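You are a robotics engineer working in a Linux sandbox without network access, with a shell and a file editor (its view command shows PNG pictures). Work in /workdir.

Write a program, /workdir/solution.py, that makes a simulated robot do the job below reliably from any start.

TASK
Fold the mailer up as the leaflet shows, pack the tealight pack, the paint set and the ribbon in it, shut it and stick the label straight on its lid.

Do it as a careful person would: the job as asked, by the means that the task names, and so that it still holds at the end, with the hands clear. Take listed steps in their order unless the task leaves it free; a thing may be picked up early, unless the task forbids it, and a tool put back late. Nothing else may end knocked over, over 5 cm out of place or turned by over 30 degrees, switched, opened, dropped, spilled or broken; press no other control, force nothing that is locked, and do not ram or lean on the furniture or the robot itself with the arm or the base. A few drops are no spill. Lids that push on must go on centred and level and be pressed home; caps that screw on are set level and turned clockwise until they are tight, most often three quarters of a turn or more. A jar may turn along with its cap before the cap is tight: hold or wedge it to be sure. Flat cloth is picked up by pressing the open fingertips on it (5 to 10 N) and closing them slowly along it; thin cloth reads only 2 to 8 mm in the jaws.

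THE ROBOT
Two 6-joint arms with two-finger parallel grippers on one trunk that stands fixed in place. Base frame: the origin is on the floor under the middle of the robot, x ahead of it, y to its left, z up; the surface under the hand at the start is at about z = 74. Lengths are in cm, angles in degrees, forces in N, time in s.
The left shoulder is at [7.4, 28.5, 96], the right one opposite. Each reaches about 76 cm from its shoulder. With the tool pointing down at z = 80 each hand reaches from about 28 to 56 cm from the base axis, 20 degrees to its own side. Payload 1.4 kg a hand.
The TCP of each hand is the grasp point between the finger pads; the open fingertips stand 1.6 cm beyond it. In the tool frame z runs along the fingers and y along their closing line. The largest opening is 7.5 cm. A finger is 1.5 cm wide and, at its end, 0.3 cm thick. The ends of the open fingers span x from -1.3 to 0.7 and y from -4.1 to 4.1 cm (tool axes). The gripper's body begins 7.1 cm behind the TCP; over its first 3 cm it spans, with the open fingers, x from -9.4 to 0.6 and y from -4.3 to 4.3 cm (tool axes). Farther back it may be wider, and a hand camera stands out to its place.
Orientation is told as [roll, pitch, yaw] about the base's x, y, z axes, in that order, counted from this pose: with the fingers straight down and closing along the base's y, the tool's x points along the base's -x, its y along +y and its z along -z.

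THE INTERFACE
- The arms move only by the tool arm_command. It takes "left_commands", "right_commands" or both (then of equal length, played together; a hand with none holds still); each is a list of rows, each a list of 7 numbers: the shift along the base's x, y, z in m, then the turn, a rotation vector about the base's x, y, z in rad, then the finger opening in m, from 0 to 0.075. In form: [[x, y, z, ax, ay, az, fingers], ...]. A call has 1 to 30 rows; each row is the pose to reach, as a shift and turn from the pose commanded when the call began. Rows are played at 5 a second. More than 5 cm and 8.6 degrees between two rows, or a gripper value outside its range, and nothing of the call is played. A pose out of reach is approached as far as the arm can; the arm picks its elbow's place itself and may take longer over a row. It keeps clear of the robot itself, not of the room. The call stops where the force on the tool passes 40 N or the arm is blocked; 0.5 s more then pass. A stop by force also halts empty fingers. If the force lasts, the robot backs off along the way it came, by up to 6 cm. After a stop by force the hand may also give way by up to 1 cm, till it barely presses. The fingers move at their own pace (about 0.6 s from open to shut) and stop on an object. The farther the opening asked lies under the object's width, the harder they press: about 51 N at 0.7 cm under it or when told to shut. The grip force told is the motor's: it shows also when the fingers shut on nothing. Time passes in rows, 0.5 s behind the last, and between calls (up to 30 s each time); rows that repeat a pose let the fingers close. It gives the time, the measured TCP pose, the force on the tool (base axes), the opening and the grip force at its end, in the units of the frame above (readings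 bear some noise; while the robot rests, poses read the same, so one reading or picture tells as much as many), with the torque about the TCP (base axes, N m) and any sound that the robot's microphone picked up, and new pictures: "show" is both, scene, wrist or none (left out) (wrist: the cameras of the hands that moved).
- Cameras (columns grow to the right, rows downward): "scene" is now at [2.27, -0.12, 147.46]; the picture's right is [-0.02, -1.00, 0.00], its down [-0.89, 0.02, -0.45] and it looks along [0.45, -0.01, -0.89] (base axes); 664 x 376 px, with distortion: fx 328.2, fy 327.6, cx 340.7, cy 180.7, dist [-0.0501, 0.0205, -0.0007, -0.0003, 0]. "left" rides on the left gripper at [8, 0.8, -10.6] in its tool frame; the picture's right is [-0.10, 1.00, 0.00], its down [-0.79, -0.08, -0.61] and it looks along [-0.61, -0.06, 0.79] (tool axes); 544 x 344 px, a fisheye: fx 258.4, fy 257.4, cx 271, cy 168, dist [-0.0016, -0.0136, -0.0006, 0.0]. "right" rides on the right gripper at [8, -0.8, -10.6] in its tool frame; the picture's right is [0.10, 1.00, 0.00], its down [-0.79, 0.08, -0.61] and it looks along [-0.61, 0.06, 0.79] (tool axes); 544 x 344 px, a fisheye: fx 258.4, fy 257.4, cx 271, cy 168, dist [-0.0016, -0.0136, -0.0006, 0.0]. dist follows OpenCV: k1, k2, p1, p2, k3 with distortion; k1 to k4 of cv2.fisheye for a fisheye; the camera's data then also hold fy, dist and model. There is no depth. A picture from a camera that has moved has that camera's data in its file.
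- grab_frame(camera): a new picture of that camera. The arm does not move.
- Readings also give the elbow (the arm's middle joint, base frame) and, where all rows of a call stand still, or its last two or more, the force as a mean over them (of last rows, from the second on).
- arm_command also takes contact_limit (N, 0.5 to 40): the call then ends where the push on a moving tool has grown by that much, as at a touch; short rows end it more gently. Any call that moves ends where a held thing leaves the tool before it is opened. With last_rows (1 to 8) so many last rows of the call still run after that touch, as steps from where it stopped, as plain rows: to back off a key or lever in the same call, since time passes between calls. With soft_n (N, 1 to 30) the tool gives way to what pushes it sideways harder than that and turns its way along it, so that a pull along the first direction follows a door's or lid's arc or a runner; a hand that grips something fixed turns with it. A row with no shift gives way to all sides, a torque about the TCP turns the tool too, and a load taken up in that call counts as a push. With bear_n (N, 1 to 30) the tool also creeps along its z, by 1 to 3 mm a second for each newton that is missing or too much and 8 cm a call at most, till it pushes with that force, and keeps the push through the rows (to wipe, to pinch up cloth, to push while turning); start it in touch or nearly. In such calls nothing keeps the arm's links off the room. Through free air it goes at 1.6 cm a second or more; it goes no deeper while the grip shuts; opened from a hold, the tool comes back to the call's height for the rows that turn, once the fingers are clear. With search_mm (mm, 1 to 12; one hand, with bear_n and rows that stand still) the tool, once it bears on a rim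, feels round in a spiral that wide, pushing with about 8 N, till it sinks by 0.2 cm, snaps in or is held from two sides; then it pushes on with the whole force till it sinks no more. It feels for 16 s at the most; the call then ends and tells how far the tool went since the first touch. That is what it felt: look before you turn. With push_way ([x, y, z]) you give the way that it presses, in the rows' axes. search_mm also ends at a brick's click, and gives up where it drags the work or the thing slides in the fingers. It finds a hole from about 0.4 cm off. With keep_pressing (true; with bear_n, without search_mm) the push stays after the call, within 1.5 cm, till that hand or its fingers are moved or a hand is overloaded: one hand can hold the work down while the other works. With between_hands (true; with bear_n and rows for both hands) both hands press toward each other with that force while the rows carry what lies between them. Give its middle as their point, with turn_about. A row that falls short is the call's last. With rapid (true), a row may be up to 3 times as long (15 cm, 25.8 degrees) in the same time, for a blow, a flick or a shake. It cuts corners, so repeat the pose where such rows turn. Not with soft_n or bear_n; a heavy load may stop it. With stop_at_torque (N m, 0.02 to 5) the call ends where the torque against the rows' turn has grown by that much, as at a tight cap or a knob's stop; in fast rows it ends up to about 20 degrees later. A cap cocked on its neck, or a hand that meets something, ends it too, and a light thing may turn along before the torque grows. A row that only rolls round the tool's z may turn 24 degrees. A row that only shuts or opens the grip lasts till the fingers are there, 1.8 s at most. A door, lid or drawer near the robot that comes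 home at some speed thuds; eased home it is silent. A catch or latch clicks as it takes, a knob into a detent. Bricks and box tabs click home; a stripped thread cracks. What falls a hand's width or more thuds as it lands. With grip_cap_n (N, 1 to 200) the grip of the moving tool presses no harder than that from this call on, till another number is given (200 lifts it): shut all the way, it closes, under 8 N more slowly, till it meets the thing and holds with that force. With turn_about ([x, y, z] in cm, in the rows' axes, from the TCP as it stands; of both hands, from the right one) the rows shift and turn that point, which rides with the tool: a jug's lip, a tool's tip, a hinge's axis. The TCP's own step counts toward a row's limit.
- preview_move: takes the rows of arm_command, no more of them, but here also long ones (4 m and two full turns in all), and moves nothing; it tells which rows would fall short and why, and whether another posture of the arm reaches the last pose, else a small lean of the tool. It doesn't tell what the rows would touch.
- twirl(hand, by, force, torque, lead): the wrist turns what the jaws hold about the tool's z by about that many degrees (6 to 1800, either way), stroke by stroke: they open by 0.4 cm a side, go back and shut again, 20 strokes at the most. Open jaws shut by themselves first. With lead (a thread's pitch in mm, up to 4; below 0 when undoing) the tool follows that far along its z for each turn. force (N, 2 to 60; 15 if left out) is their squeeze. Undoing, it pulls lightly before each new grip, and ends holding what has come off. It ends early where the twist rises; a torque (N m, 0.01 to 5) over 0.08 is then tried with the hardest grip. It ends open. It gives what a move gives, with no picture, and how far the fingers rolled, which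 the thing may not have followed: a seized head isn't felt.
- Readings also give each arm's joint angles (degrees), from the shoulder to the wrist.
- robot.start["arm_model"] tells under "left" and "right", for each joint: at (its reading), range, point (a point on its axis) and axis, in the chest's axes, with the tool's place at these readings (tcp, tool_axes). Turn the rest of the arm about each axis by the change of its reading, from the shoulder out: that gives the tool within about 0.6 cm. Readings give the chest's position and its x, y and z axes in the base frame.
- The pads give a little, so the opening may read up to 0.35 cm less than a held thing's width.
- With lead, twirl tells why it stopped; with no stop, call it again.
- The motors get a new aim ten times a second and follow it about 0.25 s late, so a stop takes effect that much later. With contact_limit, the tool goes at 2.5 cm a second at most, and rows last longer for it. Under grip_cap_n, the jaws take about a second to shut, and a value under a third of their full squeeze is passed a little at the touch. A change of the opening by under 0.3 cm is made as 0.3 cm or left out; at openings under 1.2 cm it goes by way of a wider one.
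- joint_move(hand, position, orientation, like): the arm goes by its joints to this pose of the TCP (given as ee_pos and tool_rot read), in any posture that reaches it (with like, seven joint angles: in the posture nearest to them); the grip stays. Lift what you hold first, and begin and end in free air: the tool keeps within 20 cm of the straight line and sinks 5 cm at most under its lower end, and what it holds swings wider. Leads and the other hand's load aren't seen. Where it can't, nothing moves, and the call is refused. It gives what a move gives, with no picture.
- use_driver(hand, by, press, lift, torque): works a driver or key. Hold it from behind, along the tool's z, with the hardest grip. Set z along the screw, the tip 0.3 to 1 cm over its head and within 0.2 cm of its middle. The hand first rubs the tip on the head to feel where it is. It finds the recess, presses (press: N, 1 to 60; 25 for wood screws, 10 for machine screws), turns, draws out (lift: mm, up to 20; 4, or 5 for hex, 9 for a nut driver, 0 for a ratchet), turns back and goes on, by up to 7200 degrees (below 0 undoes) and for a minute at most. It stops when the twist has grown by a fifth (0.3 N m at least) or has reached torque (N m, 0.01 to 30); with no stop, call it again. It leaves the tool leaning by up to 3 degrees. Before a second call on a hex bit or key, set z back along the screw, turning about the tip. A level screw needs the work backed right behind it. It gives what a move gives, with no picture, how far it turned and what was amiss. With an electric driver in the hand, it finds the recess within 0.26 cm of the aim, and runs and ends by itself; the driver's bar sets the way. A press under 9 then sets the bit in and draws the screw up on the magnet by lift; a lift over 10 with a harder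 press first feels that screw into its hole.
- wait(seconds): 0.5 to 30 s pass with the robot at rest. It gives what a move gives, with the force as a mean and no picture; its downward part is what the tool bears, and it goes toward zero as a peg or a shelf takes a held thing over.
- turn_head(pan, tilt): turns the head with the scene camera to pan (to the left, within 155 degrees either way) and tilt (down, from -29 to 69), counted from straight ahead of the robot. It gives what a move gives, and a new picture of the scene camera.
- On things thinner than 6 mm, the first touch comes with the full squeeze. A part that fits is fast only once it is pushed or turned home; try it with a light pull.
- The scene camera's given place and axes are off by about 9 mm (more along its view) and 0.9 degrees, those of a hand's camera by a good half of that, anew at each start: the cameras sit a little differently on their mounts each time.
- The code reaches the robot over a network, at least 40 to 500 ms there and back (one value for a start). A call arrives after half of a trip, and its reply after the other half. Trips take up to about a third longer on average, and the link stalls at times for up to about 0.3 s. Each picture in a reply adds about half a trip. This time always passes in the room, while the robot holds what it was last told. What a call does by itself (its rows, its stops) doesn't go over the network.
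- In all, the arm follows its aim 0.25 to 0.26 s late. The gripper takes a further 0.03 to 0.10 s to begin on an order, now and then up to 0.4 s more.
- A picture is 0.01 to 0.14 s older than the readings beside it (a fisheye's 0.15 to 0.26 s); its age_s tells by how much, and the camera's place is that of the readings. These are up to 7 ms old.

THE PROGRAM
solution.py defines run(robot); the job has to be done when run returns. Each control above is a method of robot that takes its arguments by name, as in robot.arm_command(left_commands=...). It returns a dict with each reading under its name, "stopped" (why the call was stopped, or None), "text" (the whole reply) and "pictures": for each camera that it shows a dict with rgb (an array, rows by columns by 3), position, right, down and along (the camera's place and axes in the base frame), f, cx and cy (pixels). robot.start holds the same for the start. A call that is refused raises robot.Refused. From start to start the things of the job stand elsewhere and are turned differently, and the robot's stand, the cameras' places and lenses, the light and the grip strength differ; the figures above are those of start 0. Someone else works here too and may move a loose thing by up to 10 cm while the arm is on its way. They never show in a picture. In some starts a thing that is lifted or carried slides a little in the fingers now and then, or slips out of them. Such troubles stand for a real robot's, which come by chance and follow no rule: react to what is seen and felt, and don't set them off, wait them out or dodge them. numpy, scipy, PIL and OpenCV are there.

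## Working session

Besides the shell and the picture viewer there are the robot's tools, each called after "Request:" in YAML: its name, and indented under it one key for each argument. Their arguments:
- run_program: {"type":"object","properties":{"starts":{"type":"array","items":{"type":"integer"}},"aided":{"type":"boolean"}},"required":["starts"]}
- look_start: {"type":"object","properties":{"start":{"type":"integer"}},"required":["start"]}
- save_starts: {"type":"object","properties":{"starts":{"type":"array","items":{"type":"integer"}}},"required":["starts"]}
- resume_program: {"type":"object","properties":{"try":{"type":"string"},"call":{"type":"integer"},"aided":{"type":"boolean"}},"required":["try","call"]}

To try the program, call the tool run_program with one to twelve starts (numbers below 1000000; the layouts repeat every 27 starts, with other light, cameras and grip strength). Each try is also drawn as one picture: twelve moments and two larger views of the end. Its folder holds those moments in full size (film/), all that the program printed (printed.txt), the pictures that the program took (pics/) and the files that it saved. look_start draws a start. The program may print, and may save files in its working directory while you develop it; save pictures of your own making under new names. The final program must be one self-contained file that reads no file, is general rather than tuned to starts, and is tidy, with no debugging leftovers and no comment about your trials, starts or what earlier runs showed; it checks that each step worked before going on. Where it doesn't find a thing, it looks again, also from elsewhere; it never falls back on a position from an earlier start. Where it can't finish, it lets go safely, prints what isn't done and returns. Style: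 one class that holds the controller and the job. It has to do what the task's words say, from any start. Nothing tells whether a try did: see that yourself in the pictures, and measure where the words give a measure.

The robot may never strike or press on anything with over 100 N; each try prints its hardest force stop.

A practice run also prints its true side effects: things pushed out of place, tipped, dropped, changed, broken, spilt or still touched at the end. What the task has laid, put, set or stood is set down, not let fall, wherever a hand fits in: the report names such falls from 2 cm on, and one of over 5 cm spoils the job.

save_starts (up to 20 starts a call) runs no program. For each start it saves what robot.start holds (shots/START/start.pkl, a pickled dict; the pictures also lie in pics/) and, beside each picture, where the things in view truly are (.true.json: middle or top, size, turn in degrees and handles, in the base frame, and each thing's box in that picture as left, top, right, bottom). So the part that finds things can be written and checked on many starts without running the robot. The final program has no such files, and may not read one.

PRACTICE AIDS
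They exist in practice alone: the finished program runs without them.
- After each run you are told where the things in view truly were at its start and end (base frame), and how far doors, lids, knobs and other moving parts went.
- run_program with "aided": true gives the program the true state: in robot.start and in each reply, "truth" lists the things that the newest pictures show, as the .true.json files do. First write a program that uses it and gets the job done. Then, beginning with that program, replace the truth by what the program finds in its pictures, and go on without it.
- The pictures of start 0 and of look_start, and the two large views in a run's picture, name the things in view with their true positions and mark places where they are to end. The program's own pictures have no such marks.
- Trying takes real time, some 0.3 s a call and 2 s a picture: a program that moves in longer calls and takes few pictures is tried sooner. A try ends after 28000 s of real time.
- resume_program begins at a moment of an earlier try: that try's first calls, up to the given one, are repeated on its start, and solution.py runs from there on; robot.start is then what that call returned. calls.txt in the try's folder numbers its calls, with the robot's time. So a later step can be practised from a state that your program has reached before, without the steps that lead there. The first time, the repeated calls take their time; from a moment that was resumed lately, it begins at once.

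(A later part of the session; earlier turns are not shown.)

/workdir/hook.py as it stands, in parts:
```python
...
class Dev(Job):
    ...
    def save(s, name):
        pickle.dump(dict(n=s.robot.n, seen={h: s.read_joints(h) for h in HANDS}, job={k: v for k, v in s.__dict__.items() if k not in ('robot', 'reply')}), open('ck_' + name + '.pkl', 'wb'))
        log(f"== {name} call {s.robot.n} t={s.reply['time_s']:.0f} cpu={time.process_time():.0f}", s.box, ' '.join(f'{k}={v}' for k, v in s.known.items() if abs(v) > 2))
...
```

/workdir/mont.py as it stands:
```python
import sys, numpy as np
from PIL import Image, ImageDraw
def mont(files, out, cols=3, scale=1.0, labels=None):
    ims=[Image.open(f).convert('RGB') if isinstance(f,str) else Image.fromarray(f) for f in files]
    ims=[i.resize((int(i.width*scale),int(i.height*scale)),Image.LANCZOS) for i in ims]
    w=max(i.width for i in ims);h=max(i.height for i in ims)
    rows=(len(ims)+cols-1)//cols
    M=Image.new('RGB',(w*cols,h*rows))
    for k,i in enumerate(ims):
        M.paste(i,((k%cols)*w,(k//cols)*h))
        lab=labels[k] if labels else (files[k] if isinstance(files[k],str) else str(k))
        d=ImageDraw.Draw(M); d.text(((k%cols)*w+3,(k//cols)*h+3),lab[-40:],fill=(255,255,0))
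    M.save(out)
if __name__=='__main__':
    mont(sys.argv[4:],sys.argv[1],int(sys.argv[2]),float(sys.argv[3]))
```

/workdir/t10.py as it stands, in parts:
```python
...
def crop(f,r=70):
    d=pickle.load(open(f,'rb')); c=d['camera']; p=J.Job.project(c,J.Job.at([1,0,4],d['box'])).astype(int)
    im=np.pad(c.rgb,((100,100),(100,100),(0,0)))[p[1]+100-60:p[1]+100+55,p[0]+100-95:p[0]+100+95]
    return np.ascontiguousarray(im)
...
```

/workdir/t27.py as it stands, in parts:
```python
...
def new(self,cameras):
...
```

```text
truly, at the start (base frame, cm): mailer middle [32.4, -11.7, 74.1], turned -71.0 degrees; tealight pack middle [30.7, -48.8, 75.9], turned -56.0 degrees; mailer inside top [32.8, -11.6, 74.3], turned -71.0 degrees; paint set middle [38.4, -44.1, 75.9], turned -63.0 degrees; ribbon middle [46.1, -39.4, 75.8], turned -59.0 degrees; label middle [39.2, 31.0, 81.5], turned -88.0 degrees; mailer left outer wall middle [28.1, 0.5, 74.1], turned to -0.0 degrees (shut 90.0, open 0.0); mailer left wall top middle [26.9, 3.8, 74.1], turned to 0.0 degrees (shut 90.0, open 0.0); mailer left front ear middle [20.2, -3.3, 74.1], turned to -0.0 degrees (shut 90.0, open 0.0); mailer left inner wall middle [25.8, 7.0, 74.1], turned to 0.0 degrees (shut 90.0, open 0.0); project board middle [38.4, -44.1, 74.4], turned -59.0 degrees; mailer left back ear middle [36.6, 2.4, 74.1], turned to 0.0 degrees (shut 90.0, open 0.0); mailer front wall middle [24.1, -14.7, 74.1], turned to 0.0 degrees (shut 90.0, open 0.0); mailer right inner wall middle [39.0, -30.5, 74.1], turned to 0.0 degrees (shut 90.0, open 0.0); mailer right front ear middle [28.2, -25.9, 74.1], turned to -0.0 degrees (shut 90.0, open 0.0); mailer right wall top middle [37.9, -27.3, 74.1], turned to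 0.0 degrees (shut 90.0, open 0.0)
truly, at the end (base frame, cm): mailer middle [38.7, -5.7, 74.1], turned -90.0 degrees; tealight pack middle [38.7, -0.6, 75.3], turned 0.0 degrees; mailer inside top [39.1, -5.7, 74.3], turned -90.0 degrees; paint set middle [38.9, -11.5, 75.3], turned -1.0 degrees; ribbon middle [38.9, -6.4, 75.2], turned -46.0 degrees; label middle [39.2, 31.0, 81.5], turned -88.0 degrees; project board middle [38.4, -44.1, 74.4], turned -59.0 degrees; label feeder middle [44.2, 31.2, 77.7], turned -88.0 degrees; mailer right lid wing middle [44.4, -16.7, 86.0], turned to -2.4 degrees (shut 90.0, open 0.0); mailer right wall top middle [38.6, -15.2, 80.5], turned to 88.5 degrees (shut 90.0, open 0.0); mailer right front ear middle [35.5, -15.1, 77.2], turned to 89.5 degrees (shut 90.0, open 0.0); mailer right outer wall middle [38.6, -15.5, 77.3], turned to 89.6 degrees (shut 90.0, open 0.0); mailer right inner wall middle [38.6, -14.8, 77.4], turned to 90.8 degrees (shut 90.0, open 0.0); mailer right back ear middle [41.7, -15.2, 77.1], turned to 89.5 degrees (shut 90.0, open 0.0); mailer tuck flap middle [44.6, -5.7, 94.2], turned to -0.3 degrees (shut 90.0, open 0.0); yellow t-shirt middle [56.7, -62.9, 77.4], its own corners (two of the hem, then the upper outer ends) [[66.4, -59.7, 74.3], [57.1, -59.4, 74.1], [49.8, -55.7, 74.4], [60.1, -72.5, 74.1]], the middle of its top edge [47.2, -67.0, 75.1], 23% lying open
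truly, parts that move: mailer left outer wall turns from 90 (shut) to 0 (open) degrees: -0 at the start, -0 to 90.4 on the way, 89.6 at the end; mailer left wall top turns from 90 (shut) to 0 (open) degrees: 0 at the start, -0.4 to 97.9 on the way, 90.4 at the end; mailer left front ear turns from 90 (shut) to 0 (open) degrees: -0 at the start, -0.8 to 170 on the way, 89.5 at the end; mailer left inner wall turns from 90 (shut) to 0 (open) degrees: 0 at the start, -0.2 to 111 on the way, 88.9 at the end; mailer left back ear turns from 90 (shut) to 0 (open) degrees: 0 at the start, -41.8 to 167.6 on the way, 89.5 at the end; mailer front wall turns from 90 (shut) to 0 (open) degrees: 0 at the start, 0 to 116 on the way, 90.3 at the end; mailer right inner wall turns from 90 (shut) to 0 (open) degrees: 0 at the start, 0 to 111 on the way, 90.8 at the end; mailer right front ear turns from 90 (shut) to 0 (open) degrees: -0 at the start, -0 to 170.1 on the way, 89.5 at the end
Trying to fold the left wing in: it doesn't stay bent.
Trying to fold the left wing in: it doesn't stay bent.
Trying to fold the left wing in: it doesn't stay bent.
Not done: fold the left wing in; bend the tuck flap; fold the right wing in; shut the lid; stick the label on.

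start 188: the program ran to its end; ended at 779 s after 806 calls; force stops 0; side effects: none; picture: runs/130_start188/film.png
truly, at the start (base frame, cm): mailer middle [45.2, -8.2, 74.1], turned -67.0 degrees; tealight pack middle [49.0, -57.4, 75.9], turned 6.0 degrees; mailer inside top [45.6, -8.0, 74.3], turned -67.0 degrees; paint set middle [48.6, -48.4, 75.9], turned -1.0 degrees; ribbon middle [48.2, -39.4, 75.8], turned 3.0 degrees; label middle [54.5, 26.0, 81.5], turned -90.0 degrees; mailer right front ear middle [41.9, -22.6, 74.1], turned to -0.0 degrees (shut 90.0, open 0.0); project board middle [48.6, -48.4, 74.4], turned 3.0 degrees; mailer left inner wall middle [37.5, 10.2, 74.1], turned to 0.0 degrees (shut 90.0, open 0.0); mailer right inner wall middle [52.9, -26.5, 74.1], turned to 0.0 degrees (shut 90.0, open 0.0); label feeder middle [59.5, 26.0, 77.7], turned -90.0 degrees; mailer right wall top middle [51.6, -23.4, 74.1], turned to 0.0 degrees (shut 90.0, open 0.0); mailer right outer wall middle [50.2, -20.2, 74.1], turned to -0.0 degrees (shut 90.0, open 0.0); mailer front wall middle [37.1, -11.6, 74.1], turned to 0.0 degrees (shut 90.0, open 0.0); mailer left wall top middle [38.8, 7.0, 74.1], turned to 0.0 degrees (shut 90.0, open 0.0); mailer left outer wall middle [40.2, 3.8, 74.1], turned to -0.0 degrees (shut 90.0, open 0.0)
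truly, at the end (base frame, cm): mailer middle [40.5, -7.2, 74.1], turned -91.0 degrees; label middle [40.6, -7.0, 80.4], turned -91.0 degrees; project board middle [48.6, -48.4, 74.4], turned 3.0 degrees; mailer right wall top middle [40.4, -16.7, 80.5], turned to 88.4 degrees (shut 90.0, open 0.0); mailer right outer wall middle [40.3, -17.0, 77.3], turned to 89.6 degrees (shut 90.0, open 0.0); mailer right inner wall middle [40.4, -16.3, 77.4], turned to 90.9 degrees (shut 90.0, open 0.0); mailer right lid wing middle [40.5, -15.7, 77.9], turned to 92.8 degrees (shut 90.0, open 0.0); label feeder middle [59.5, 26.0, 77.7], turned -90.0 degrees; mailer lid middle [40.5, -7.2, 80.2], turned to 91.3 degrees (shut 90.0, open 0.0); mailer front wall middle [34.8, -7.1, 77.3], turned to 89.2 degrees (shut 90.0, open 0.0); mailer left wall top middle [40.6, 2.4, 80.4], turned to 91.4 degrees (shut 90.0, open 0.0); mailer back wall middle [46.1, -7.3, 77.3], turned to 91.1 degrees (shut 90.0, open 0.0); mailer left outer wall middle [40.7, 2.7, 77.3], turned to 89.6 degrees (shut 90.0, open 0.0)
truly, parts that move: mailer right front ear turns from 90 (shut) to 0 (open) degrees: -0 at the start, -0 to 170.2 on the way, 89.5 at the end; mailer left inner wall turns from 90 (shut) to 0 (open) degrees: 0 at the start, 0 to 106 on the way, 87.9 at the end; mailer right inner wall turns from 90 (shut) to 0 (open) degrees: 0 at the start, 0 to 111.2 on the way, 90.9 at the end; mailer right wall top turns from 90 (shut) to 0 (open) degrees: 0 at the start, 0 to 97.8 on the way, 88.4 at the end; mailer right outer wall turns from 90 (shut) to 0 (open) degrees: -0 at the start, -0 to 90.4 on the way, 89.6 at the end; mailer front wall turns from 90 (shut) to 0 (open) degrees: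 0 at the start, 0 to 116.7 on the way, 89.2 at the end; mailer left wall top turns from 90 (shut) to 0 (open) degrees: 0 at the start, 0 to 97.8 on the way, 91.4 at the end; mailer left outer wall turns from 90 (shut) to 0 (open) degrees: -0 at the start, -0 to 90.1 on the way, 89.6 at the end
The mailer is folded, packed, shut and labelled.

start 194: the program ran to its end; ended at 956 s after 765 calls; force stops 0; side effects: none; picture: runs/130_start194/film.png
truly, at the start (base frame, cm): mailer middle [42.6, -3.6, 74.1], turned -86.0 degrees; tealight pack middle [42.2, -40.5, 75.9], turned -73.0 degrees; mailer inside top [43.0, -3.6, 74.3], turned -86.0 degrees; paint set middle [50.9, -38.3, 75.9], turned -80.0 degrees; ribbon middle [59.6, -36.1, 75.8], turned -76.0 degrees; label middle [54.5, 31.0, 81.5], turned -90.0 degrees; mailer left inner wall middle [41.0, 16.3, 74.1], turned to 0.0 degrees (shut 90.0, open 0.0); label feeder middle [59.5, 31.0, 77.7], turned -90.0 degrees; mailer left wall top middle [41.3, 12.8, 74.1], turned to 0.0 degrees (shut 90.0, open 0.0); mailer left front ear middle [33.0, 7.7, 74.1], turned to -0.0 degrees (shut 90.0, open 0.0); mailer left outer wall middle [41.6, 9.4, 74.1], turned to -0.0 degrees (shut 90.0, open 0.0); project board middle [50.9, -38.3, 74.4], turned -76.0 degrees; mailer left back ear middle [50.3, 9.0, 74.1], turned to 0.0 degrees (shut 90.0, open 0.0)
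truly, at the end (base frame, cm): label middle [38.2, -3.5, 80.4], turned -92.0 degrees; project board middle [50.9, -38.3, 74.4], turned -76.0 degrees; mailer right wall top middle [37.9, -13.3, 80.4], turned to 90.7 degrees (shut 90.0, open 0.0); mailer right outer wall middle [37.9, -13.6, 77.3], turned to 89.6 degrees (shut 90.0, open 0.0); mailer right inner wall middle [37.9, -12.9, 77.3], turned to 88.6 degrees (shut 90.0, open 0.0); label feeder middle [59.4, 31.1, 77.7], turned -91.0 degrees; mailer right lid wing middle [38.0, -12.4, 77.9], turned to 92.4 degrees (shut 90.0, open 0.0); mailer left wall top middle [38.6, 5.7, 80.4], turned to 91.3 degrees (shut 90.0, open 0.0); mailer left outer wall middle [38.6, 6.1, 77.3], turned to 89.6 degrees (shut 90.0, open 0.0); mailer left inner wall middle [38.6, 5.3, 77.3], turned to 88.0 degrees (shut 90.0, open 0.0); mailer lid middle [38.3, -3.8, 80.2], turned to 91.3 degrees (shut 90.0, open 0.0); mailer front wall middle [32.6, -3.6, 77.3], turned to 89.3 degrees (shut 90.0, open 0.0)
truly, parts that move: mailer left inner wall turns from 90 (shut) to 0 (open) degrees: 0 at the start, 0 to 106.1 on the way, 88 at the end; mailer left wall top turns from 90 (shut) to 0 (open) degrees: 0 at the start, 0 to 98.7 on the way, 91.3 at the end; mailer left front ear turns from 90 (shut) to 0 (open) degrees: -0 at the start, -1 to 170.3 on the way, 89.5 at the end; mailer left outer wall turns from 90 (shut) to 0 (open) degrees: -0 at the start, -0 to 90.4 on the way, 89.6 at the end; mailer left back ear turns from 90 (shut) to 0 (open) degrees: 0 at the start, -43 to 170.8 on the way, 89.5 at the end; mailer right inner wall turns from 90 (shut) to 0 (open) degrees: 0 at the start, 0 to 105.3 on the way, 88.6 at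 the end; mailer right wall top turns from 90 (shut) to 0 (open) degrees: 0 at the start, 0 to 97.9 on the way, 90.7 at the end; mailer right front ear turns from 90 (shut) to 0 (open) degrees: -0 at the start, -0 to 170.6 on the way, 89.5 at the end
The mailer is folded, packed, shut and labelled.
```

```bash
cd /workdir; cmp job.py solution.py && echo same; cp job.py old/job_run130.py; cat t10.py; for s in 175 179 181; do echo "== $s"; ls runs/130_start$s/pics | grep png | tail -32 | tr '\n' ' '; done; echo; sed -n 150,226p runs/130_start179/calls.txt | grep -v preview | tr '\n' ';'
```

```text
same
import pickle,glob,sys,numpy as np,cv2
from mont import mont
import job as J
def crop(f,r=70):
    d=pickle.load(open(f,'rb')); c=d['camera']; p=J.Job.project(c,J.Job.at([1,0,4],d['box'])).astype(int)
    im=np.pad(c.rgb,((100,100),(100,100),(0,0)))[p[1]+100-60:p[1]+100+55,p[0]+100-95:p[0]+100+95]
    return np.ascontiguousarray(im)
if __name__=='__main__':
    F=[f for a in sys.argv[3:] for f in sorted(glob.glob('runs/'+a.replace(':','/snap_')+'*scene.pkl'))]
    mont([crop(f) for f in F],'view/a.png',int(sys.argv[2]),float(sys.argv[1]),[f[5:-10].replace('/snap','').replace('start','') for f in F])
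== 175
716_scene.png 717_left.png 720_scene.png 751_scene.png 752_left.png 755_scene.png 756_scene.png 759_scene.png 762_left.png 765_left.png 799_scene.png 812_scene.png 815_scene.png 816_scene.png 819_scene.png 822_left.png 825_left.png 828_left.png 831_left.png 834_left.png 837_left.png 852_scene.png 855_scene.png 856_scene.png 859_scene.png 862_left.png 865_left.png 868_left.png 871_left.png 874_left.png 877_left.png 892_scene.png == 179
038_right.png 042_right.png 045_right.png 049_right.png 052_right.png 056_right.png 059_right.png 063_right.png 066_scene.png 067_scene.png 070_scene.png 071_scene.png 072_scene.png 082_scene.png 107_scene.png 118_scene.png 132_scene.png 140_scene.png 143_scene.png 157_scene.png 162_scene.png 167_scene.png 168_scene.png 169_scene.png 174_scene.png 210_scene.png 213_scene.png 214_scene.png 230_scene.png 233_scene.png 234_scene.png 250_scene.png == 181
704_scene.png 709_scene.png 714_scene.png 737_scene.png 738_scene.png 755_scene.png 758_scene.png 759_scene.png 764_scene.png 769_scene.png 792_scene.png 793_scene.png 796_scene.png 797_scene.png 802_scene.png 807_scene.png 830_scene.png 831_scene.png 848_scene.png 851_scene.png 852_scene.png 857_scene.png 862_scene.png 885_scene.png 886_scene.png 889_scene.png 890_scene.png 895_scene.png 900_scene.png 923_scene.png 924_scene.png 941_scene.png 
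150 168.9 s grab_frame;152 170.2 s arm_command;154 172.0 s arm_command;155 172.1 s grab_frame;157 177.7 s arm_command;159 180.0 s arm_command;161 182.8 s arm_command;163 185.9 s arm_command;165 189.2 s arm_command;167 191.1 s arm_command;169 192.3 s arm_command;171 195.2 s arm_command;173 197.1 s arm_command;175 198.9 s arm_command;177 201.3 s arm_command;179 203.0 s arm_command;181 205.2 s arm_command;183 209.8 s arm_command;184 210.6 s joint_move;186 213.8 s arm_command;187 214.7 s joint_move;188 214.8 s grab_frame;190 220.9 s arm_command;191 221.0 s grab_frame;192 221.3 s grab_frame;194 224.8 s arm_command;196 226.4 s arm_command;198 228.5 s arm_command;200 230.1 s arm_command;202 234.6 s arm_command;203 235.4 s joint_move;205 236.6 s arm_command;206 237.4 s joint_move;207 237.6 s grab_frame;209 243.9 s arm_command;210 244.1 s grab_frame;211 244.3 s grab_frame;213 247.8 s arm_command;215 249.6 s arm_command;217 251.8 s arm_command;219 253.4 s arm_command;221 257.8 s arm_command;222 258.6 s joint_move;224 259.8 s arm_command;225 260.6 s joint_move;226 260.8 s grab_frame;
```

View /workdir/runs/130_start179/film.png

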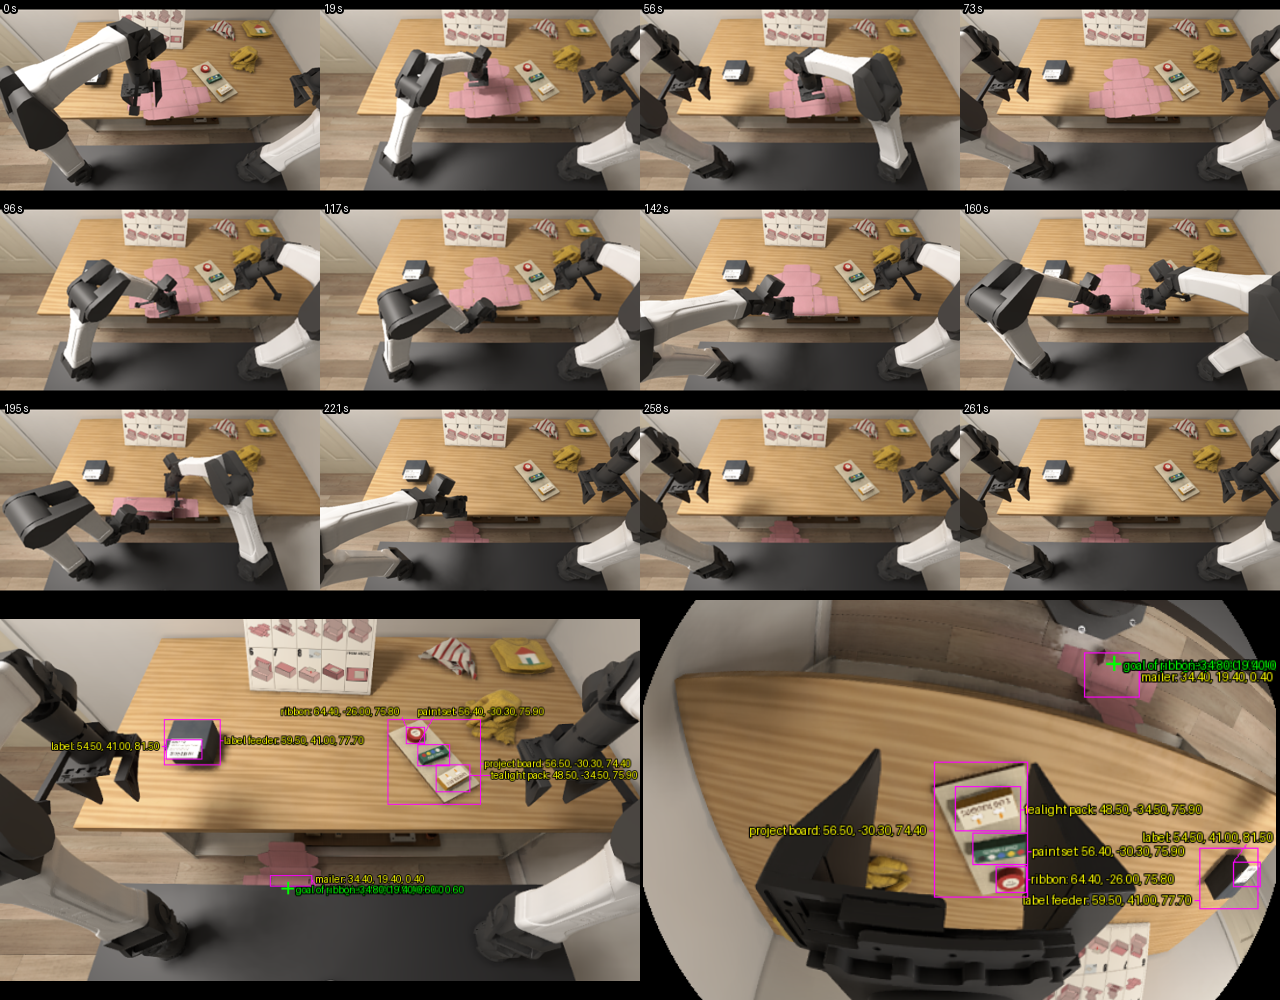

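```bash
cd /workdir && cat > crop.py <<'E'
import sys,glob
from PIL import Image, ImageDraw
# crop.py RUNDIR x0,y0,x1,y1 scale cols names...
d='runs/'+sys.argv[1]; box=tuple(map(int,sys.argv[2].split(','))); sc=float(sys.argv[3]); cols=int(sys.argv[4]); T=[]
for n in sys.argv[5:]:
    f=(glob.glob(f'{d}/film/{n[1:]}_*.png') if n[0]=='f' else glob.glob(f'{d}/pics/{n}_*.png'))[0]
    im=Image.open(f).convert('RGB')
    if 'left' not in f and 'right' not in f: im=im.crop(box)
    im=im.resize((int((box[2]-box[0])*sc),int((box[3]-box[1])*sc)),Image.LANCZOS)
    ImageDraw.Draw(im).text((3,3),f.split('/')[-1],fill=(0,0,255)); T.append(im)
w,h=T[0].size; M=Image.new('RGB',(w*cols,h*((len(T)+cols-1)//cols)))
for i,t in enumerate(T): M.paste(t,(i%cols*w,i//cols*h))
M.save('view/a.png')
E
python crop.py 130_start179 190,90,470,290 1.6 3 072 143 162 174 f07 f08; sed -n '/def hold_front/,/def fold_flap/p' job.py
```

```text
    def hold_front(self):
        """The left hand takes the front wall, unless it has it, and holds it upright on the table at its place."""
        for _ in range(3):
            if self.arms["left"].held_box is not None:
                break
            self.approach("left", self.pinch("left", max(self.angles["front"], 75), height=13, grip=3, free=True))
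            angle = self.angles["front"]
            self.work("left", self.pinch("left", angle, height=7.3, grip=3))
            self.settle("left")
            self.work("left", [self.pinch("left", angle, grip=3, step=1.5), dict(grip=0, rows=2)], rest=3)
            if 0.12 < self.width("left") < 0.7:
                self.arms["left"].held_box, self.angles["front"] = self.box, 90
                self.work("left", [self.pinch("left", to, 6, 18 * (angle < 80)) for to in np.linspace(angle, 90, 3)])
            else:
                self.release_front("left", angle)
        if self.arms["left"].held_box is None:
            raise RuntimeError("the front wall can't be held")
        self.locate()
        self.carry("left", self.pinch("left", 90))
        self.work("left", self.pinch("left", 87, 10, 16))

    def release_front(self, hand="left", angle=90, station=6):
        self.work(hand, [dict(push=(0, 0, 0)), dict(grip=3.2)], rest=3)
        self.work(hand, [self.pinch(hand, angle, height=7.5, station=station, grip=3.2),
                         self.pinch(hand, max(angle, 75), height=13, station=station, grip=3.2)])
        self.arms[hand].held_box = None

    def fold_front(self):
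        """Bends the front wall so far that it can be held by its faces."""
        self.place = self.choose_place(ROOM_RIGHT, [39.5, np.clip(self.box[1], -1, 3), 0], 1.1)
        for tilt, squeeze in ((-5, 13), (-6, 16), (-4, 11)):
            self.locate("front")
            self.slide_blank()
            hand = self.front_hand(self.box)[0]
            self.stand_by(*HANDS)
            bent = (self.angles["front"] > 15 or self.lift_front_edge(hand, tilt, squeeze)) and self.bend_front(hand)
            if hand == "right" or not bent:
                self.stand_by(hand)
            if bent:
                self.locate("front")
                return
        raise RuntimeError("the front wall's edge can't be lifted")

    # ---------------------------------------------------------------- back wall, ears and side walls

    def under_lid(self, angle, effort=1):
        """The right fingertips push the lid, and with it the back wall, from behind."""
        radius, yaw, out, back, gap = (np.interp(angle, [23, 45, 65, 90, 120], keys) for keys in (
            [16.2, 12.6, 10.5, 9.8, 8.3], [13, 7, 3, 0, 0], [70, 70, 70, 66, 55], [4, 4, 3, 0, 0],
            [1.6, 1.5, 1.3, 0.9, 0.5]))
        return self.poke("lid", 5.62 + radius, -6, {"back": angle}, turn([0, 0, -yaw]) @ lean("right", 0, out, back),
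                         gap, effort * (0.24 * angle + 4.2) / radius)

    def behind_back(self, angle, force):
        out, gap = (np.interp(angle, [90, 120, 150, 165], keys) for keys in ([58, 50, 26, 12], [0.8, 0.5, 0.3, 0.2]))
        return self.poke("back", 10.92, -5, {"back": angle}, lean("right", 0, out, 0), gap, force)

    def raise_lid(self, pivot):
        """Tips the blank over the line at v = pivot to get under the lid, and pushes it up and well over."""
        hold, under = partial(self.pinch, "left"), self.under_lid(23, 0)
        self.hold_front()
        self.work("left", hold(80, 0, 8))
        self.locate()
        self.work(left=[rolled(hold(80, 0, 8), roll, pivot) for roll in (8, 16, 24)],
                  right=backed(under, 12, free=True))
        self.work("right", [beside(under, [-2, -9.5, -1.5]), under])
        self.work(left=[rolled(hold(80, 0, 8), 16, 14.6), rolled(hold(82, 0, 10), 8, 14.6), hold(85, 12, 15)],
                  right=[under, under, self.under_lid(23)])
        self.work(left=hold(90, 12, 35), right=[self.under_lid(angle) for angle in (33, 45, 60, 75, 88, 100)])
        self.work(left=[hold(80, 10, 18), hold(65, 8, 5), hold(58, 6, 5), hold(56, 4, 5)],
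                  right=[self.under_lid(110), *(self.behind_back(angle, angle / 20) for angle in (120, 130, 140))])

    def fold_back(self):
        """Bends the back wall so far over that it stays upright; a hand that has missed the lid overshoots."""
        def bent():
            u, _, height = self.local(self.where("right"))
            return atan(height, u - 5.62)

        hold = partial(self.pinch, "left")
        for pivot in (15.5, 21):
            self.raise_lid(pivot)
            caught = bent() < 150
            for angle, force in ((150, 12), (158, 17), (161, 20), (163, 22), (166, 24), (168, 27)) * int(caught):
                self.work("right", self.behind_back(angle, force), rest=3)
                if bent() > 156.5 or np.linalg.norm(self.arms["right"].sent[0] - self.read_pose("right")[0]) > 12:
                    break
            self.work("right", {}, rest=12)
            self.work(right=[*(self.behind_back(angle, (angle - 80) / 15) for angle in (150, 135, 120, 105)),
                             self.under_lid(85, 0), self.under_lid(65, 0), backed(self.under_lid(65), 10)],
                      left=[hold(56, 4, 5), hold(60, 7, 5), hold(66, 10, 10), hold(75, 10, 14), hold(90, 10, 18)])
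            if caught:
                self.angles.update(back=92, lid=-12, left_back_ear=-33, right_back_ear=-33)
                self.locate("lid", "left_back_ear", "right_back_ear")
                return
        raise RuntimeError("the fingers don't get under the lid")

    def fold_flap(self, name, fold):
```

View /workdir/view/a.png

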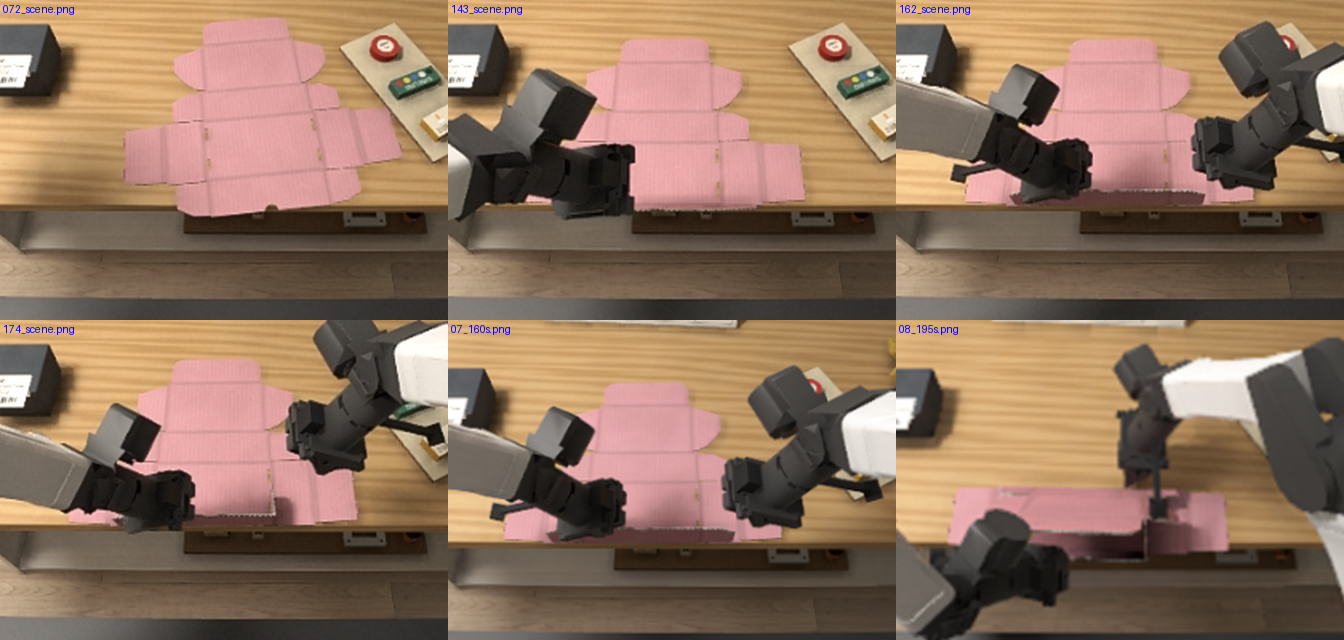

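View /workdir/runs/130_start175/film.png

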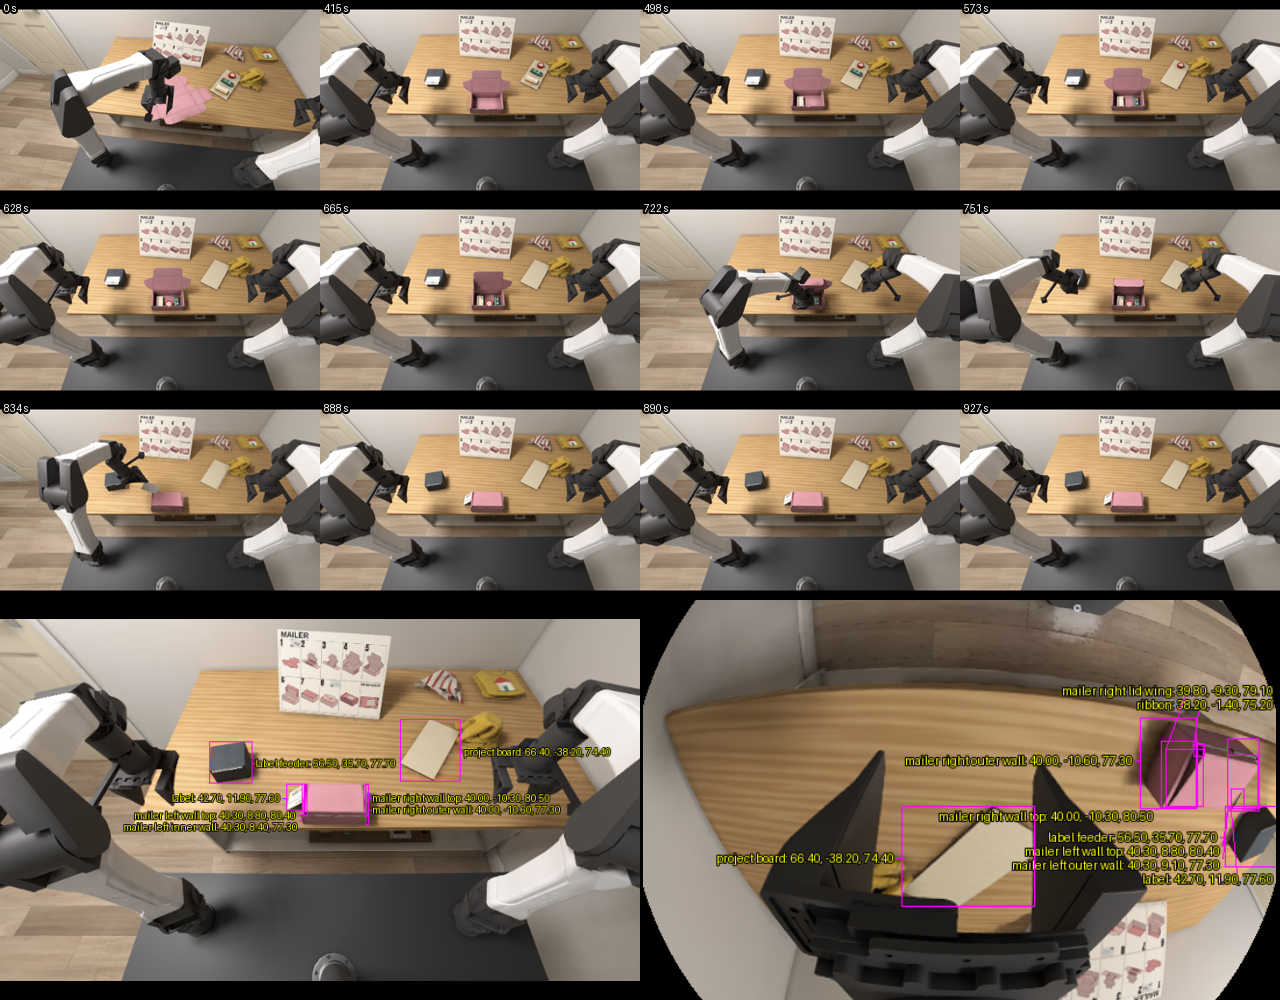

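```bash
cd /workdir && ls runs/130_start175/pics | grep png | tail -44 | head -14 | tr '\n' ' '; echo; sed -n '/def fold_flap/,/def fold_front_ear/p;/def cut_edges/,/def plan_view/p;/def seek/,/def in_tray/p' job.py; python crop.py 130_start181 260,100,450,260 1.9 4 704 709 714 737 738 793 831 924
```

```text
625_scene.png 626_scene.png 629_scene.png 630_scene.png 635_scene.png 640_scene.png 678_scene.png 679_scene.png 684_scene.png 689_scene.png 712_scene.png 713_scene.png 716_scene.png 717_left.png 
    def cut_edges(self, camera):
        """A picture that is bright on the pale, upturned edges of the card."""
        red, green, _ = self.channels(camera)
        thin = cv2.morphologyEx(np.log(green / red), cv2.MORPH_TOPHAT, np.ones((5, 5)))
        on_card = cv2.morphologyEx(self.card_colours(camera)[0], cv2.MORPH_CLOSE, np.ones((5, 5)))
        return cv2.GaussianBlur(thin * on_card, (0, 0), 0.8)

    def is_bent(self, name):
        """Tells whether an ear or a wing stands at a right angle: by its outline or, over the card, by its cut edge."""
        camera, index = self.look(), list(RIMS).index(name)
        (pink, wood, _), edges = self.card_colours(camera), self.cut_edges(camera)

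        def evidence(angle):
            points = self.rims({**self.angles, name: angle}, self.local(camera.position))
            pixels = self.project(camera, self.at(points, self.box))
            if "front" not in name:
                return (self.silhouette(pixels, pink.shape) * (pink - wood)).sum() / 1000
            upper = (abs(RIMS[name][:, 1]) > 10.4) & (self.per_panel(points)[index][:, 2] > 4)
            return self.sample(edges, self.per_panel(pixels)[index][upper]).mean()

        return max(map(evidence, range(-40, 66, 7))) < max(map(evidence, range(79, 111, 7))) + 0.008

    def lid_angle(self):
        """How far the lid is down, as the left hand's camera sees it from the side; 90 when it is shut."""
        self.stand_by("left")
        self.locate()
        camera = self.look("left")
        red, green, blue = self.channels(camera)
        card = np.where((red * blue > 1.12 * green ** 2) & (red > 1.15 * green), 1, -1.0 * (red + green + blue > 150))

        def evidence(lid):
            rims = self.rims({**self.angles, "lid": lid, "tuck": 79 if lid < 65 else 105}, self.local(camera.position))
            return (self.silhouette(self.project(camera, self.at(rims, self.box)), card.shape) * card).sum()

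        self.angles["lid"] = max(range(-15, 91, 5), key=lambda lid: evidence(lid) + 120 * (lid == 90))
        return self.angles["lid"]

    def plan_view(self, camera, image, height, size=0.5):
    def seek(self, hand, name, level, neighbours=()):
        """Gets a hand's camera right over a thing: where the scene camera sees it or its neighbours, else all round."""
        self.park(hand)
        scene = self.look()
        spots = [found.centre[:2] for found in (self.find_thing(scene, each, level) for each in (name, *neighbours))
                 if found]
        spots += list(np.array([(45, 26), (62, 28), (60, 48), (42, 50), (34, 36), (52, 38)]) * [1, SIDE[hand]])
        for spot in spots:
            for _ in range(3):
                away = spot - self.arms[hand].points[0, :2]
                goal = self.radial(hand, np.r_[spot - 6 * away / np.linalg.norm(away), TABLE + level + 10], grip=7.5,
                                   free=True)
                if not goal:
                    break
                self.move(step=3.5, rest=2, **{hand: goal})
                found = self.find_thing(self.look(hand), name, level, spot)
                if not found:
                    break
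                if np.linalg.norm(found.centre[:2] - spot) < 3:
                    return found
                spot = found.centre[:2]
        raise RuntimeError(f"the {name} was not found")

    def in_tray(self, point):
    def fold_flap(self, name, fold):
        """Folds an ear or a wing, and once more if it hasn't stayed."""
        for _ in range(2):
            fold(name.split("_")[0])
            self.angles[name] = 90
            self.locate("lid")
            if self.is_bent(name):
                return
        raise RuntimeError("it doesn't stay bent")

    def fold_front_ear(self, hand):
```

View /workdir/view/a.png

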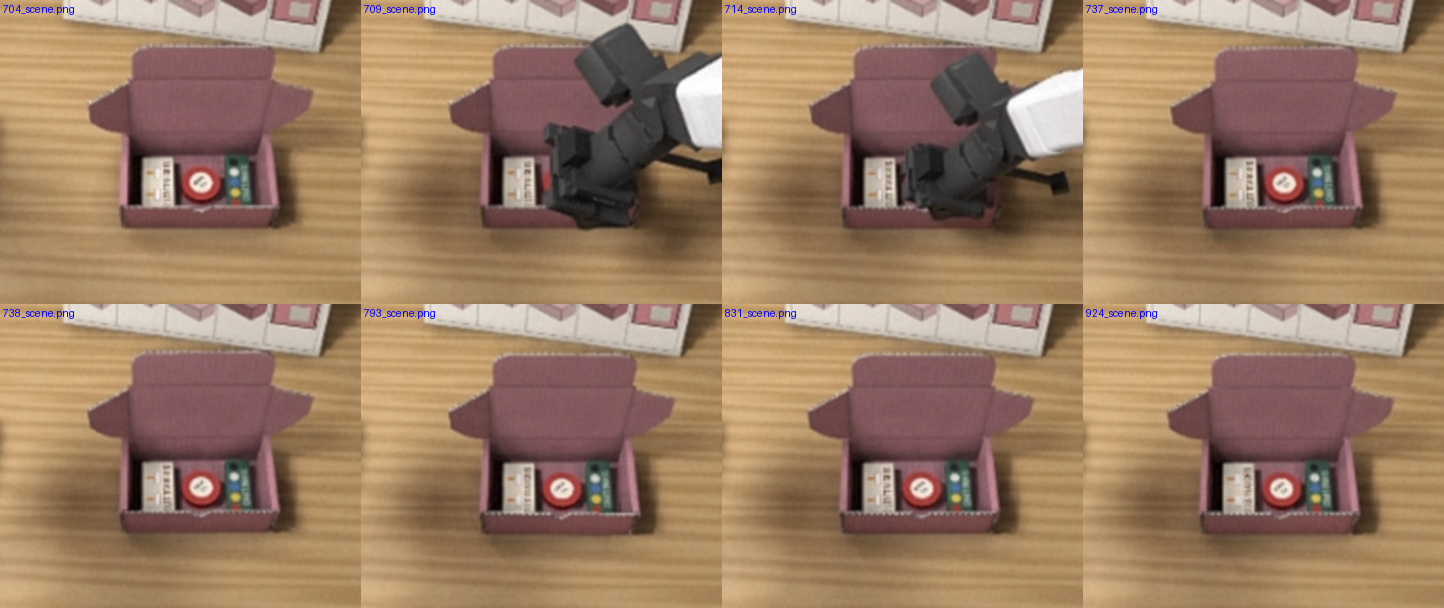

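```bash
cd /workdir && python crop.py 130_start175 200,100,460,265 1.4 4 716 717 751 752 755 762 765 f08 799 812 819 892; sed -n '700,800p' runs/130_start175/calls.txt | grep -v preview | awk '{printf "%s:%s:%s ",$1,$2,substr($4,1,4)}'
```

```text
701:762.2:arm_ 703:764.4:arm_ 705:765.6:arm_ 707:767.0:arm_ 709:768.2:arm_ 711:769.9:arm_ 713:771.1:arm_ 715:772.8:arm_ 717:775.0:arm_ 719:780.5:arm_ 721:783.3:arm_ 723:786.0:arm_ 724:786.2:grab 725:786.5:grab 727:789.5:arm_ 728:789.7:grab 729:790.0:grab 731:791.4:arm_ 732:791.6:grab 734:794.8:arm_ 735:795.0:grab 737:799.7:arm_ 738:799.8:grab 740:803.5:arm_ 742:804.8:arm_ 744:806.0:arm_ 746:807.3:arm_ 748:809.5:arm_ 750:810.8:arm_ 752:812.8:arm_ 754:816.5:arm_ 756:819.5:arm_ 758:821.2:arm_ 760:822.9:arm_ 762:824.5:arm_ 764:828.4:arm_ 766:831.8:arm_ 768:833.1:arm_ 770:834.3:arm_ 771:834.5:grab 773:836.9:arm_ 775:838.7:arm_ 777:840.4:arm_ 779:845.1:arm_ 780:846.0:join 782:847.2:arm_ 783:848.1:join 784:848.3:grab 786:849.6:arm_ 787:849.8:grab 788:850.1:grab 790:851.5:arm_ 791:851.7:grab 793:855.2:arm_ 794:855.4:grab 796:860.0:arm_ 797:860.2:grab 799:863.4:arm_ 800:863.6:grab 
```

View /workdir/view/a.png

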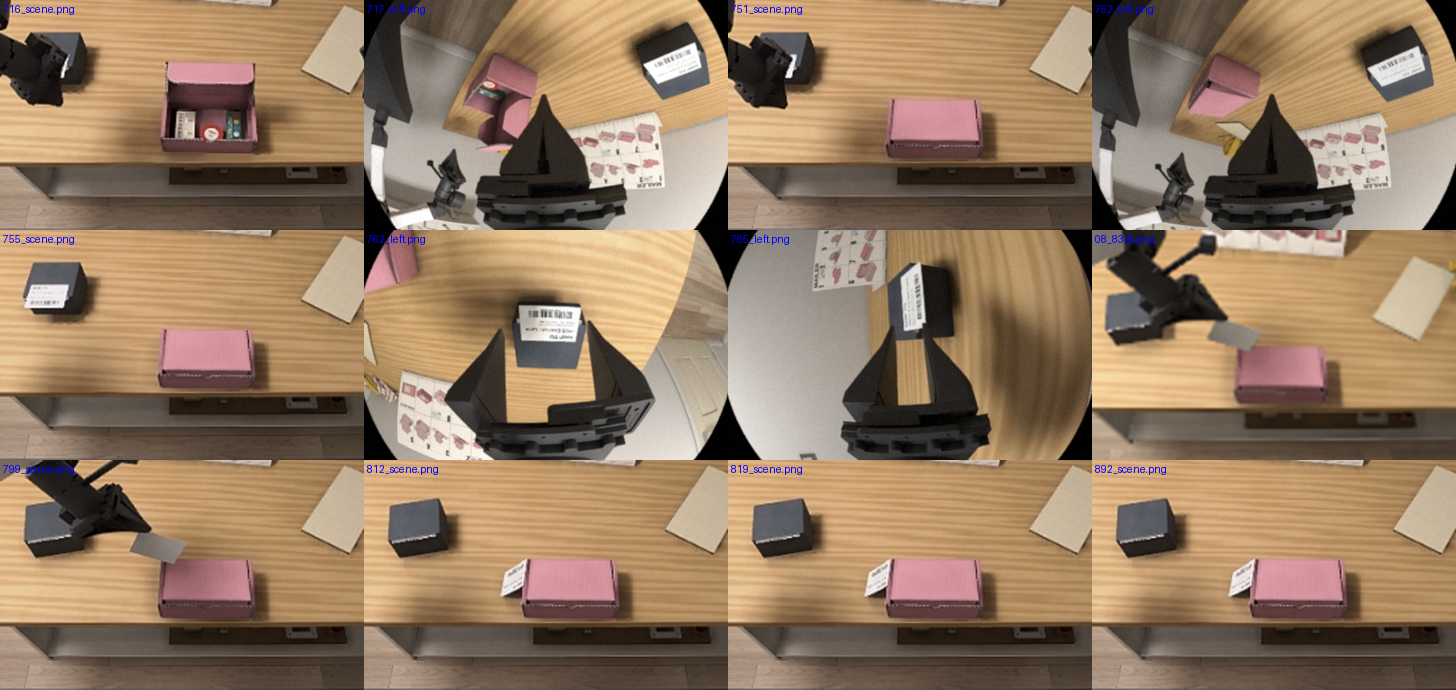

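```bash
cd /workdir && python - <<'E'
from PIL import Image
import glob
def c(f,b,s): 
    im=Image.open(f).convert('RGB').crop(b); return im.resize((int(im.width*s),int(im.height*s)),Image.LANCZOS)
d='runs/130_start175/pics/'
import re
def slip(run):
    # the scene picture that follows the last left picture
    F=sorted(glob.glob(f'runs/{run}/pics/*.png')); k=max(i for i,f in enumerate(F) if 'left' in f); return F[k+1]
T=[c(d+'716_scene.png',(305,135,395,215),4),c(d+'752_left.png',(120,70,270,203),2.4),c(d+'799_scene.png',(260,115,350,195),4),c(slip('130_start177'),(260,110,350,190),4)]
M=Image.new('RGB',(1440,320))
for i,t in enumerate(T): M.paste(t,(i*360,0))
M.save('view/a.png')
E
sed -n '/def thing_mask/,/def fit_tealight_top/p;/def label_grip/,/^$/p' job.py; sed -n '/def pick/,/def pack/p' job.py
```

```text
def label_grip(dip):
    """Tool axes of the left hand that has the label's near left corner between its fingers, dipping forward."""
    return turn([0, dip, 0]) @ turn([0, 0, -35]) @ facing(np.array([1.0, 0, 0]), np.array([0, -1.0, 0]))

    def thing_mask(self, camera, name):
        """The pixels in that thing's colour; of the tealight pack, only the orange parts stand out."""
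        red, green, blue = self.channels(camera)
        if name == "tealight pack":
            return np.uint8((blue < 0.55 * green) & (red > 1.15 * green) & (red < 1.9 * green))
        light = np.median(green[self.card_colours(camera)[1] > 0])
        mask = np.uint8({"paint set": (green > 1.1 * red) & (green > 1.04 * blue) & (green > 25),
                         "ribbon": (red > 1.75 * green) & (red > 50),
                         "label": (blue > 0.8 * red) & (green > 0.87 * red) & (green > 0.85 * light)}[name])
        mask = cv2.morphologyEx(mask, cv2.MORPH_CLOSE, np.ones((3, 3)))
        for contour in cv2.findContours(mask, cv2.RETR_EXTERNAL, cv2.CHAIN_APPROX_NONE)[0]:
            cv2.fillPoly(mask, [cv2.convexHull(contour) if name == "ribbon" else contour], 1)
        return mask

    @staticmethod
    def corners(name, margin=0.0):
        """That thing's lower and upper ring of corners about its middle."""
        ring = np.array([[1, 1], [-1, 1], [-1, -1], [1, -1]])
        if name == "ribbon":
            ring = np.array([[cos(angle), sin(angle)] for angle in range(0, 360, 15)])
        return np.array([np.c_[ring, np.full(len(ring), z)] for z in (-1, 1)]) * (np.array(SIZES[name]) / 2 + margin)

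    def fit_thing(self, camera, name, mask, centre, rot, ways, guesses=()):
        """Shifts and turns a thing by amounts of the given ways till it covers the mask; a full match scores 1."""
        axes = facing((centre - camera.position) / np.linalg.norm(centre - camera.position), rot @ [0.6, 0.7, 0.1])
        depth, cells = (centre - camera.position) @ axes[:, 2], np.moveaxis(np.mgrid[-100:100, -100:100], 0, -1) / 10
        seen = self.sample(mask, self.project(camera, centre + cells[..., ::-1] @ axes[:, :2].T))
        rings = np.array([self.corners(name), self.corners(name, 0.7)])

        def pose(amounts):
            return centre + amounts @ ways[:, :3], turn(amounts @ ways[:, 3:]) @ rot

        def mismatch(amounts):
            middle, spin = pose(amounts)
            points = (rings @ spin.T + middle - camera.position) @ axes
            thing, around = np.int32((points[..., :2] / points[..., 2:] * depth * 10 + 100) * 16)
            drawn = np.zeros(seen.shape, np.float32)
            cv2.fillConvexPoly(drawn, cv2.convexHull(np.vstack(around)), -1, shift=4)
            cv2.fillConvexPoly(drawn, cv2.convexHull(np.vstack(thing)), 1, shift=4)
            if name == "tealight pack":
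                cv2.fillConvexPoly(drawn, thing[1], -1, shift=4)
            return 1e-3 * amounts @ amounts - (drawn * seen).sum() / max((drawn > 0).sum(), 1)

        amounts = min([np.zeros(len(ways)), *guesses], key=mismatch)
        for size in (1, 0.4):
            simplex = amounts + np.vstack([np.zeros(len(ways)), np.eye(len(ways)) * size])
            fit = minimize(mismatch, amounts, method="Nelder-Mead", options=dict(initial_simplex=simplex, xatol=0.03))
            amounts = fit.x
        return SimpleNamespace(centre=pose(amounts)[0], rot=pose(amounts)[1], score=-fit.fun)

    def fit_tealight_top(self, camera, height):
    def pick(self, name, found):
        """Takes a thing; gives how it lies in the tool and the tool's lean, or None if that failed."""
        for _ in range(4):
            goal = self.grasp(name, found.centre, found.yaw)
            if not goal:
                return None
            self.move(rest=2, right=beside(goal, 5 * UP, free=True, step=3.5))
            self.settle("right")
            last, found = found, self.find_thing(self.look("right"), name, BOARD, found.centre)
            if not found:
                return None
            if np.linalg.norm(found.centre - last.centre) < 1.5:
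                break
        goal = self.grasp(name, found.centre, found.yaw) or goal
        self.move(right=[beside(goal, 2.5 * UP, step=2), goal])
        for _ in range(2):
            if self.reply["right_wrist_force"][2] > 9:
                goal = beside(goal, 0.25 * UP)
                self.move(right=goal)
        self.move(right=dict(grip=0), rest=5, grip_cap_n=12)
        self.taken_from = goal
        self.move(right=beside(goal, 5 * UP, grip=0, step=2), rest=4)
        if not self.holds(name):
            return None
        centre = goal["rot"].T @ (found.centre - goal["tip"]) * [1, 0, 1]
        return SimpleNamespace(centre=centre, rot=rpy(0, -goal["back"], 0).T, back=goal["back"])

    def holds(self, name):
        return abs(self.width("right") - SIZES[name][1]) < 0.6 and self.reply["right_grip_force"] > 2

    def filling(self):
        """The area of what lies in the mailer, as far as the scene camera sees it."""
        self.place_tray()
        self.locate("lid")
        camera, (u, v) = self.look(), np.mgrid[-3:5:0.25, -8:8:0.25]
        red, green, _ = self.channels(camera)
        pixels = self.project(camera, self.at(np.stack([u, v, np.full_like(u, 2.2)], -1), self.box))
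        return self.sample((red < 1.22 * green) | (red > 2.1 * green), pixels).sum() / 16

    def put(self, name, held):
        """Carries the thing in over the side wall and sets it down on the base, feeling for a way past the walls."""
        v, tilt = PLACES[name]
        rot = lean("right", 0, tilt, np.clip(held.back, 22, 34))
        gate = waypoint([-1, -23, 10], lean("right", 0, 0, 26))
        corners = (np.vstack(self.corners(name)) @ held.rot.T + held.centre) @ rot.T
        self.move(step=3, right=backed(beside(self.aim("right"), 3 * UP), 2, free=True))
        self.approach("right", {**gate, "free": True}, "lid")
        for u in (0.8, -0.2, 1.6):
            if not self.holds(name):
                break
            down = waypoint([u - corners[:, 0].mean(), v - corners[:, 1].mean(), CARD - corners[:, 2].min()], rot)
            above = beside(down, [0, -0.3 * v, 7.5])
            self.work("right", [beside(above, [-1, 0, 1]), above], rest=2)
            self.settle("right")
            self.work("right", beside(down, 2.4 * UP, step=1.5), rest=2)
            if self.where("right")[2] < self.aim("right")["tip"][2] + 1.2:
                self.settle("right")
                self.work("right", {**down, "step": 0.8, "push": -2 * UP}, rest=2)
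                wide, self.taken_from = SIZES[name][1] + 0.6, None
                self.work("right", {**down, "grip": wide}, rest=3, grip_cap_n=200)
                self.work("right", [backed(down, 3, grip=wide), waypoint([-2.5, 0.6 * v, 10.5], rot, wide)])
                break
            self.work("right", above)
        self.work("right", gate)

    def put_back(self):
        """Sets what the right hand carries down where it was taken from."""
        goal, self.taken_from = self.taken_from, None
        if goal and self.width("right") > 1.5 and self.reply["right_grip_force"] > 2:
            self.move(right=[beside(self.aim("right"), 4 * UP, grip=0), beside(goal, 8 * UP, grip=0, free=True, step=3),
                             {**goal, "grip": 0}, {**goal, "rows": 4}, beside(goal, 6 * UP, step=2)])

    def pack(self):
```

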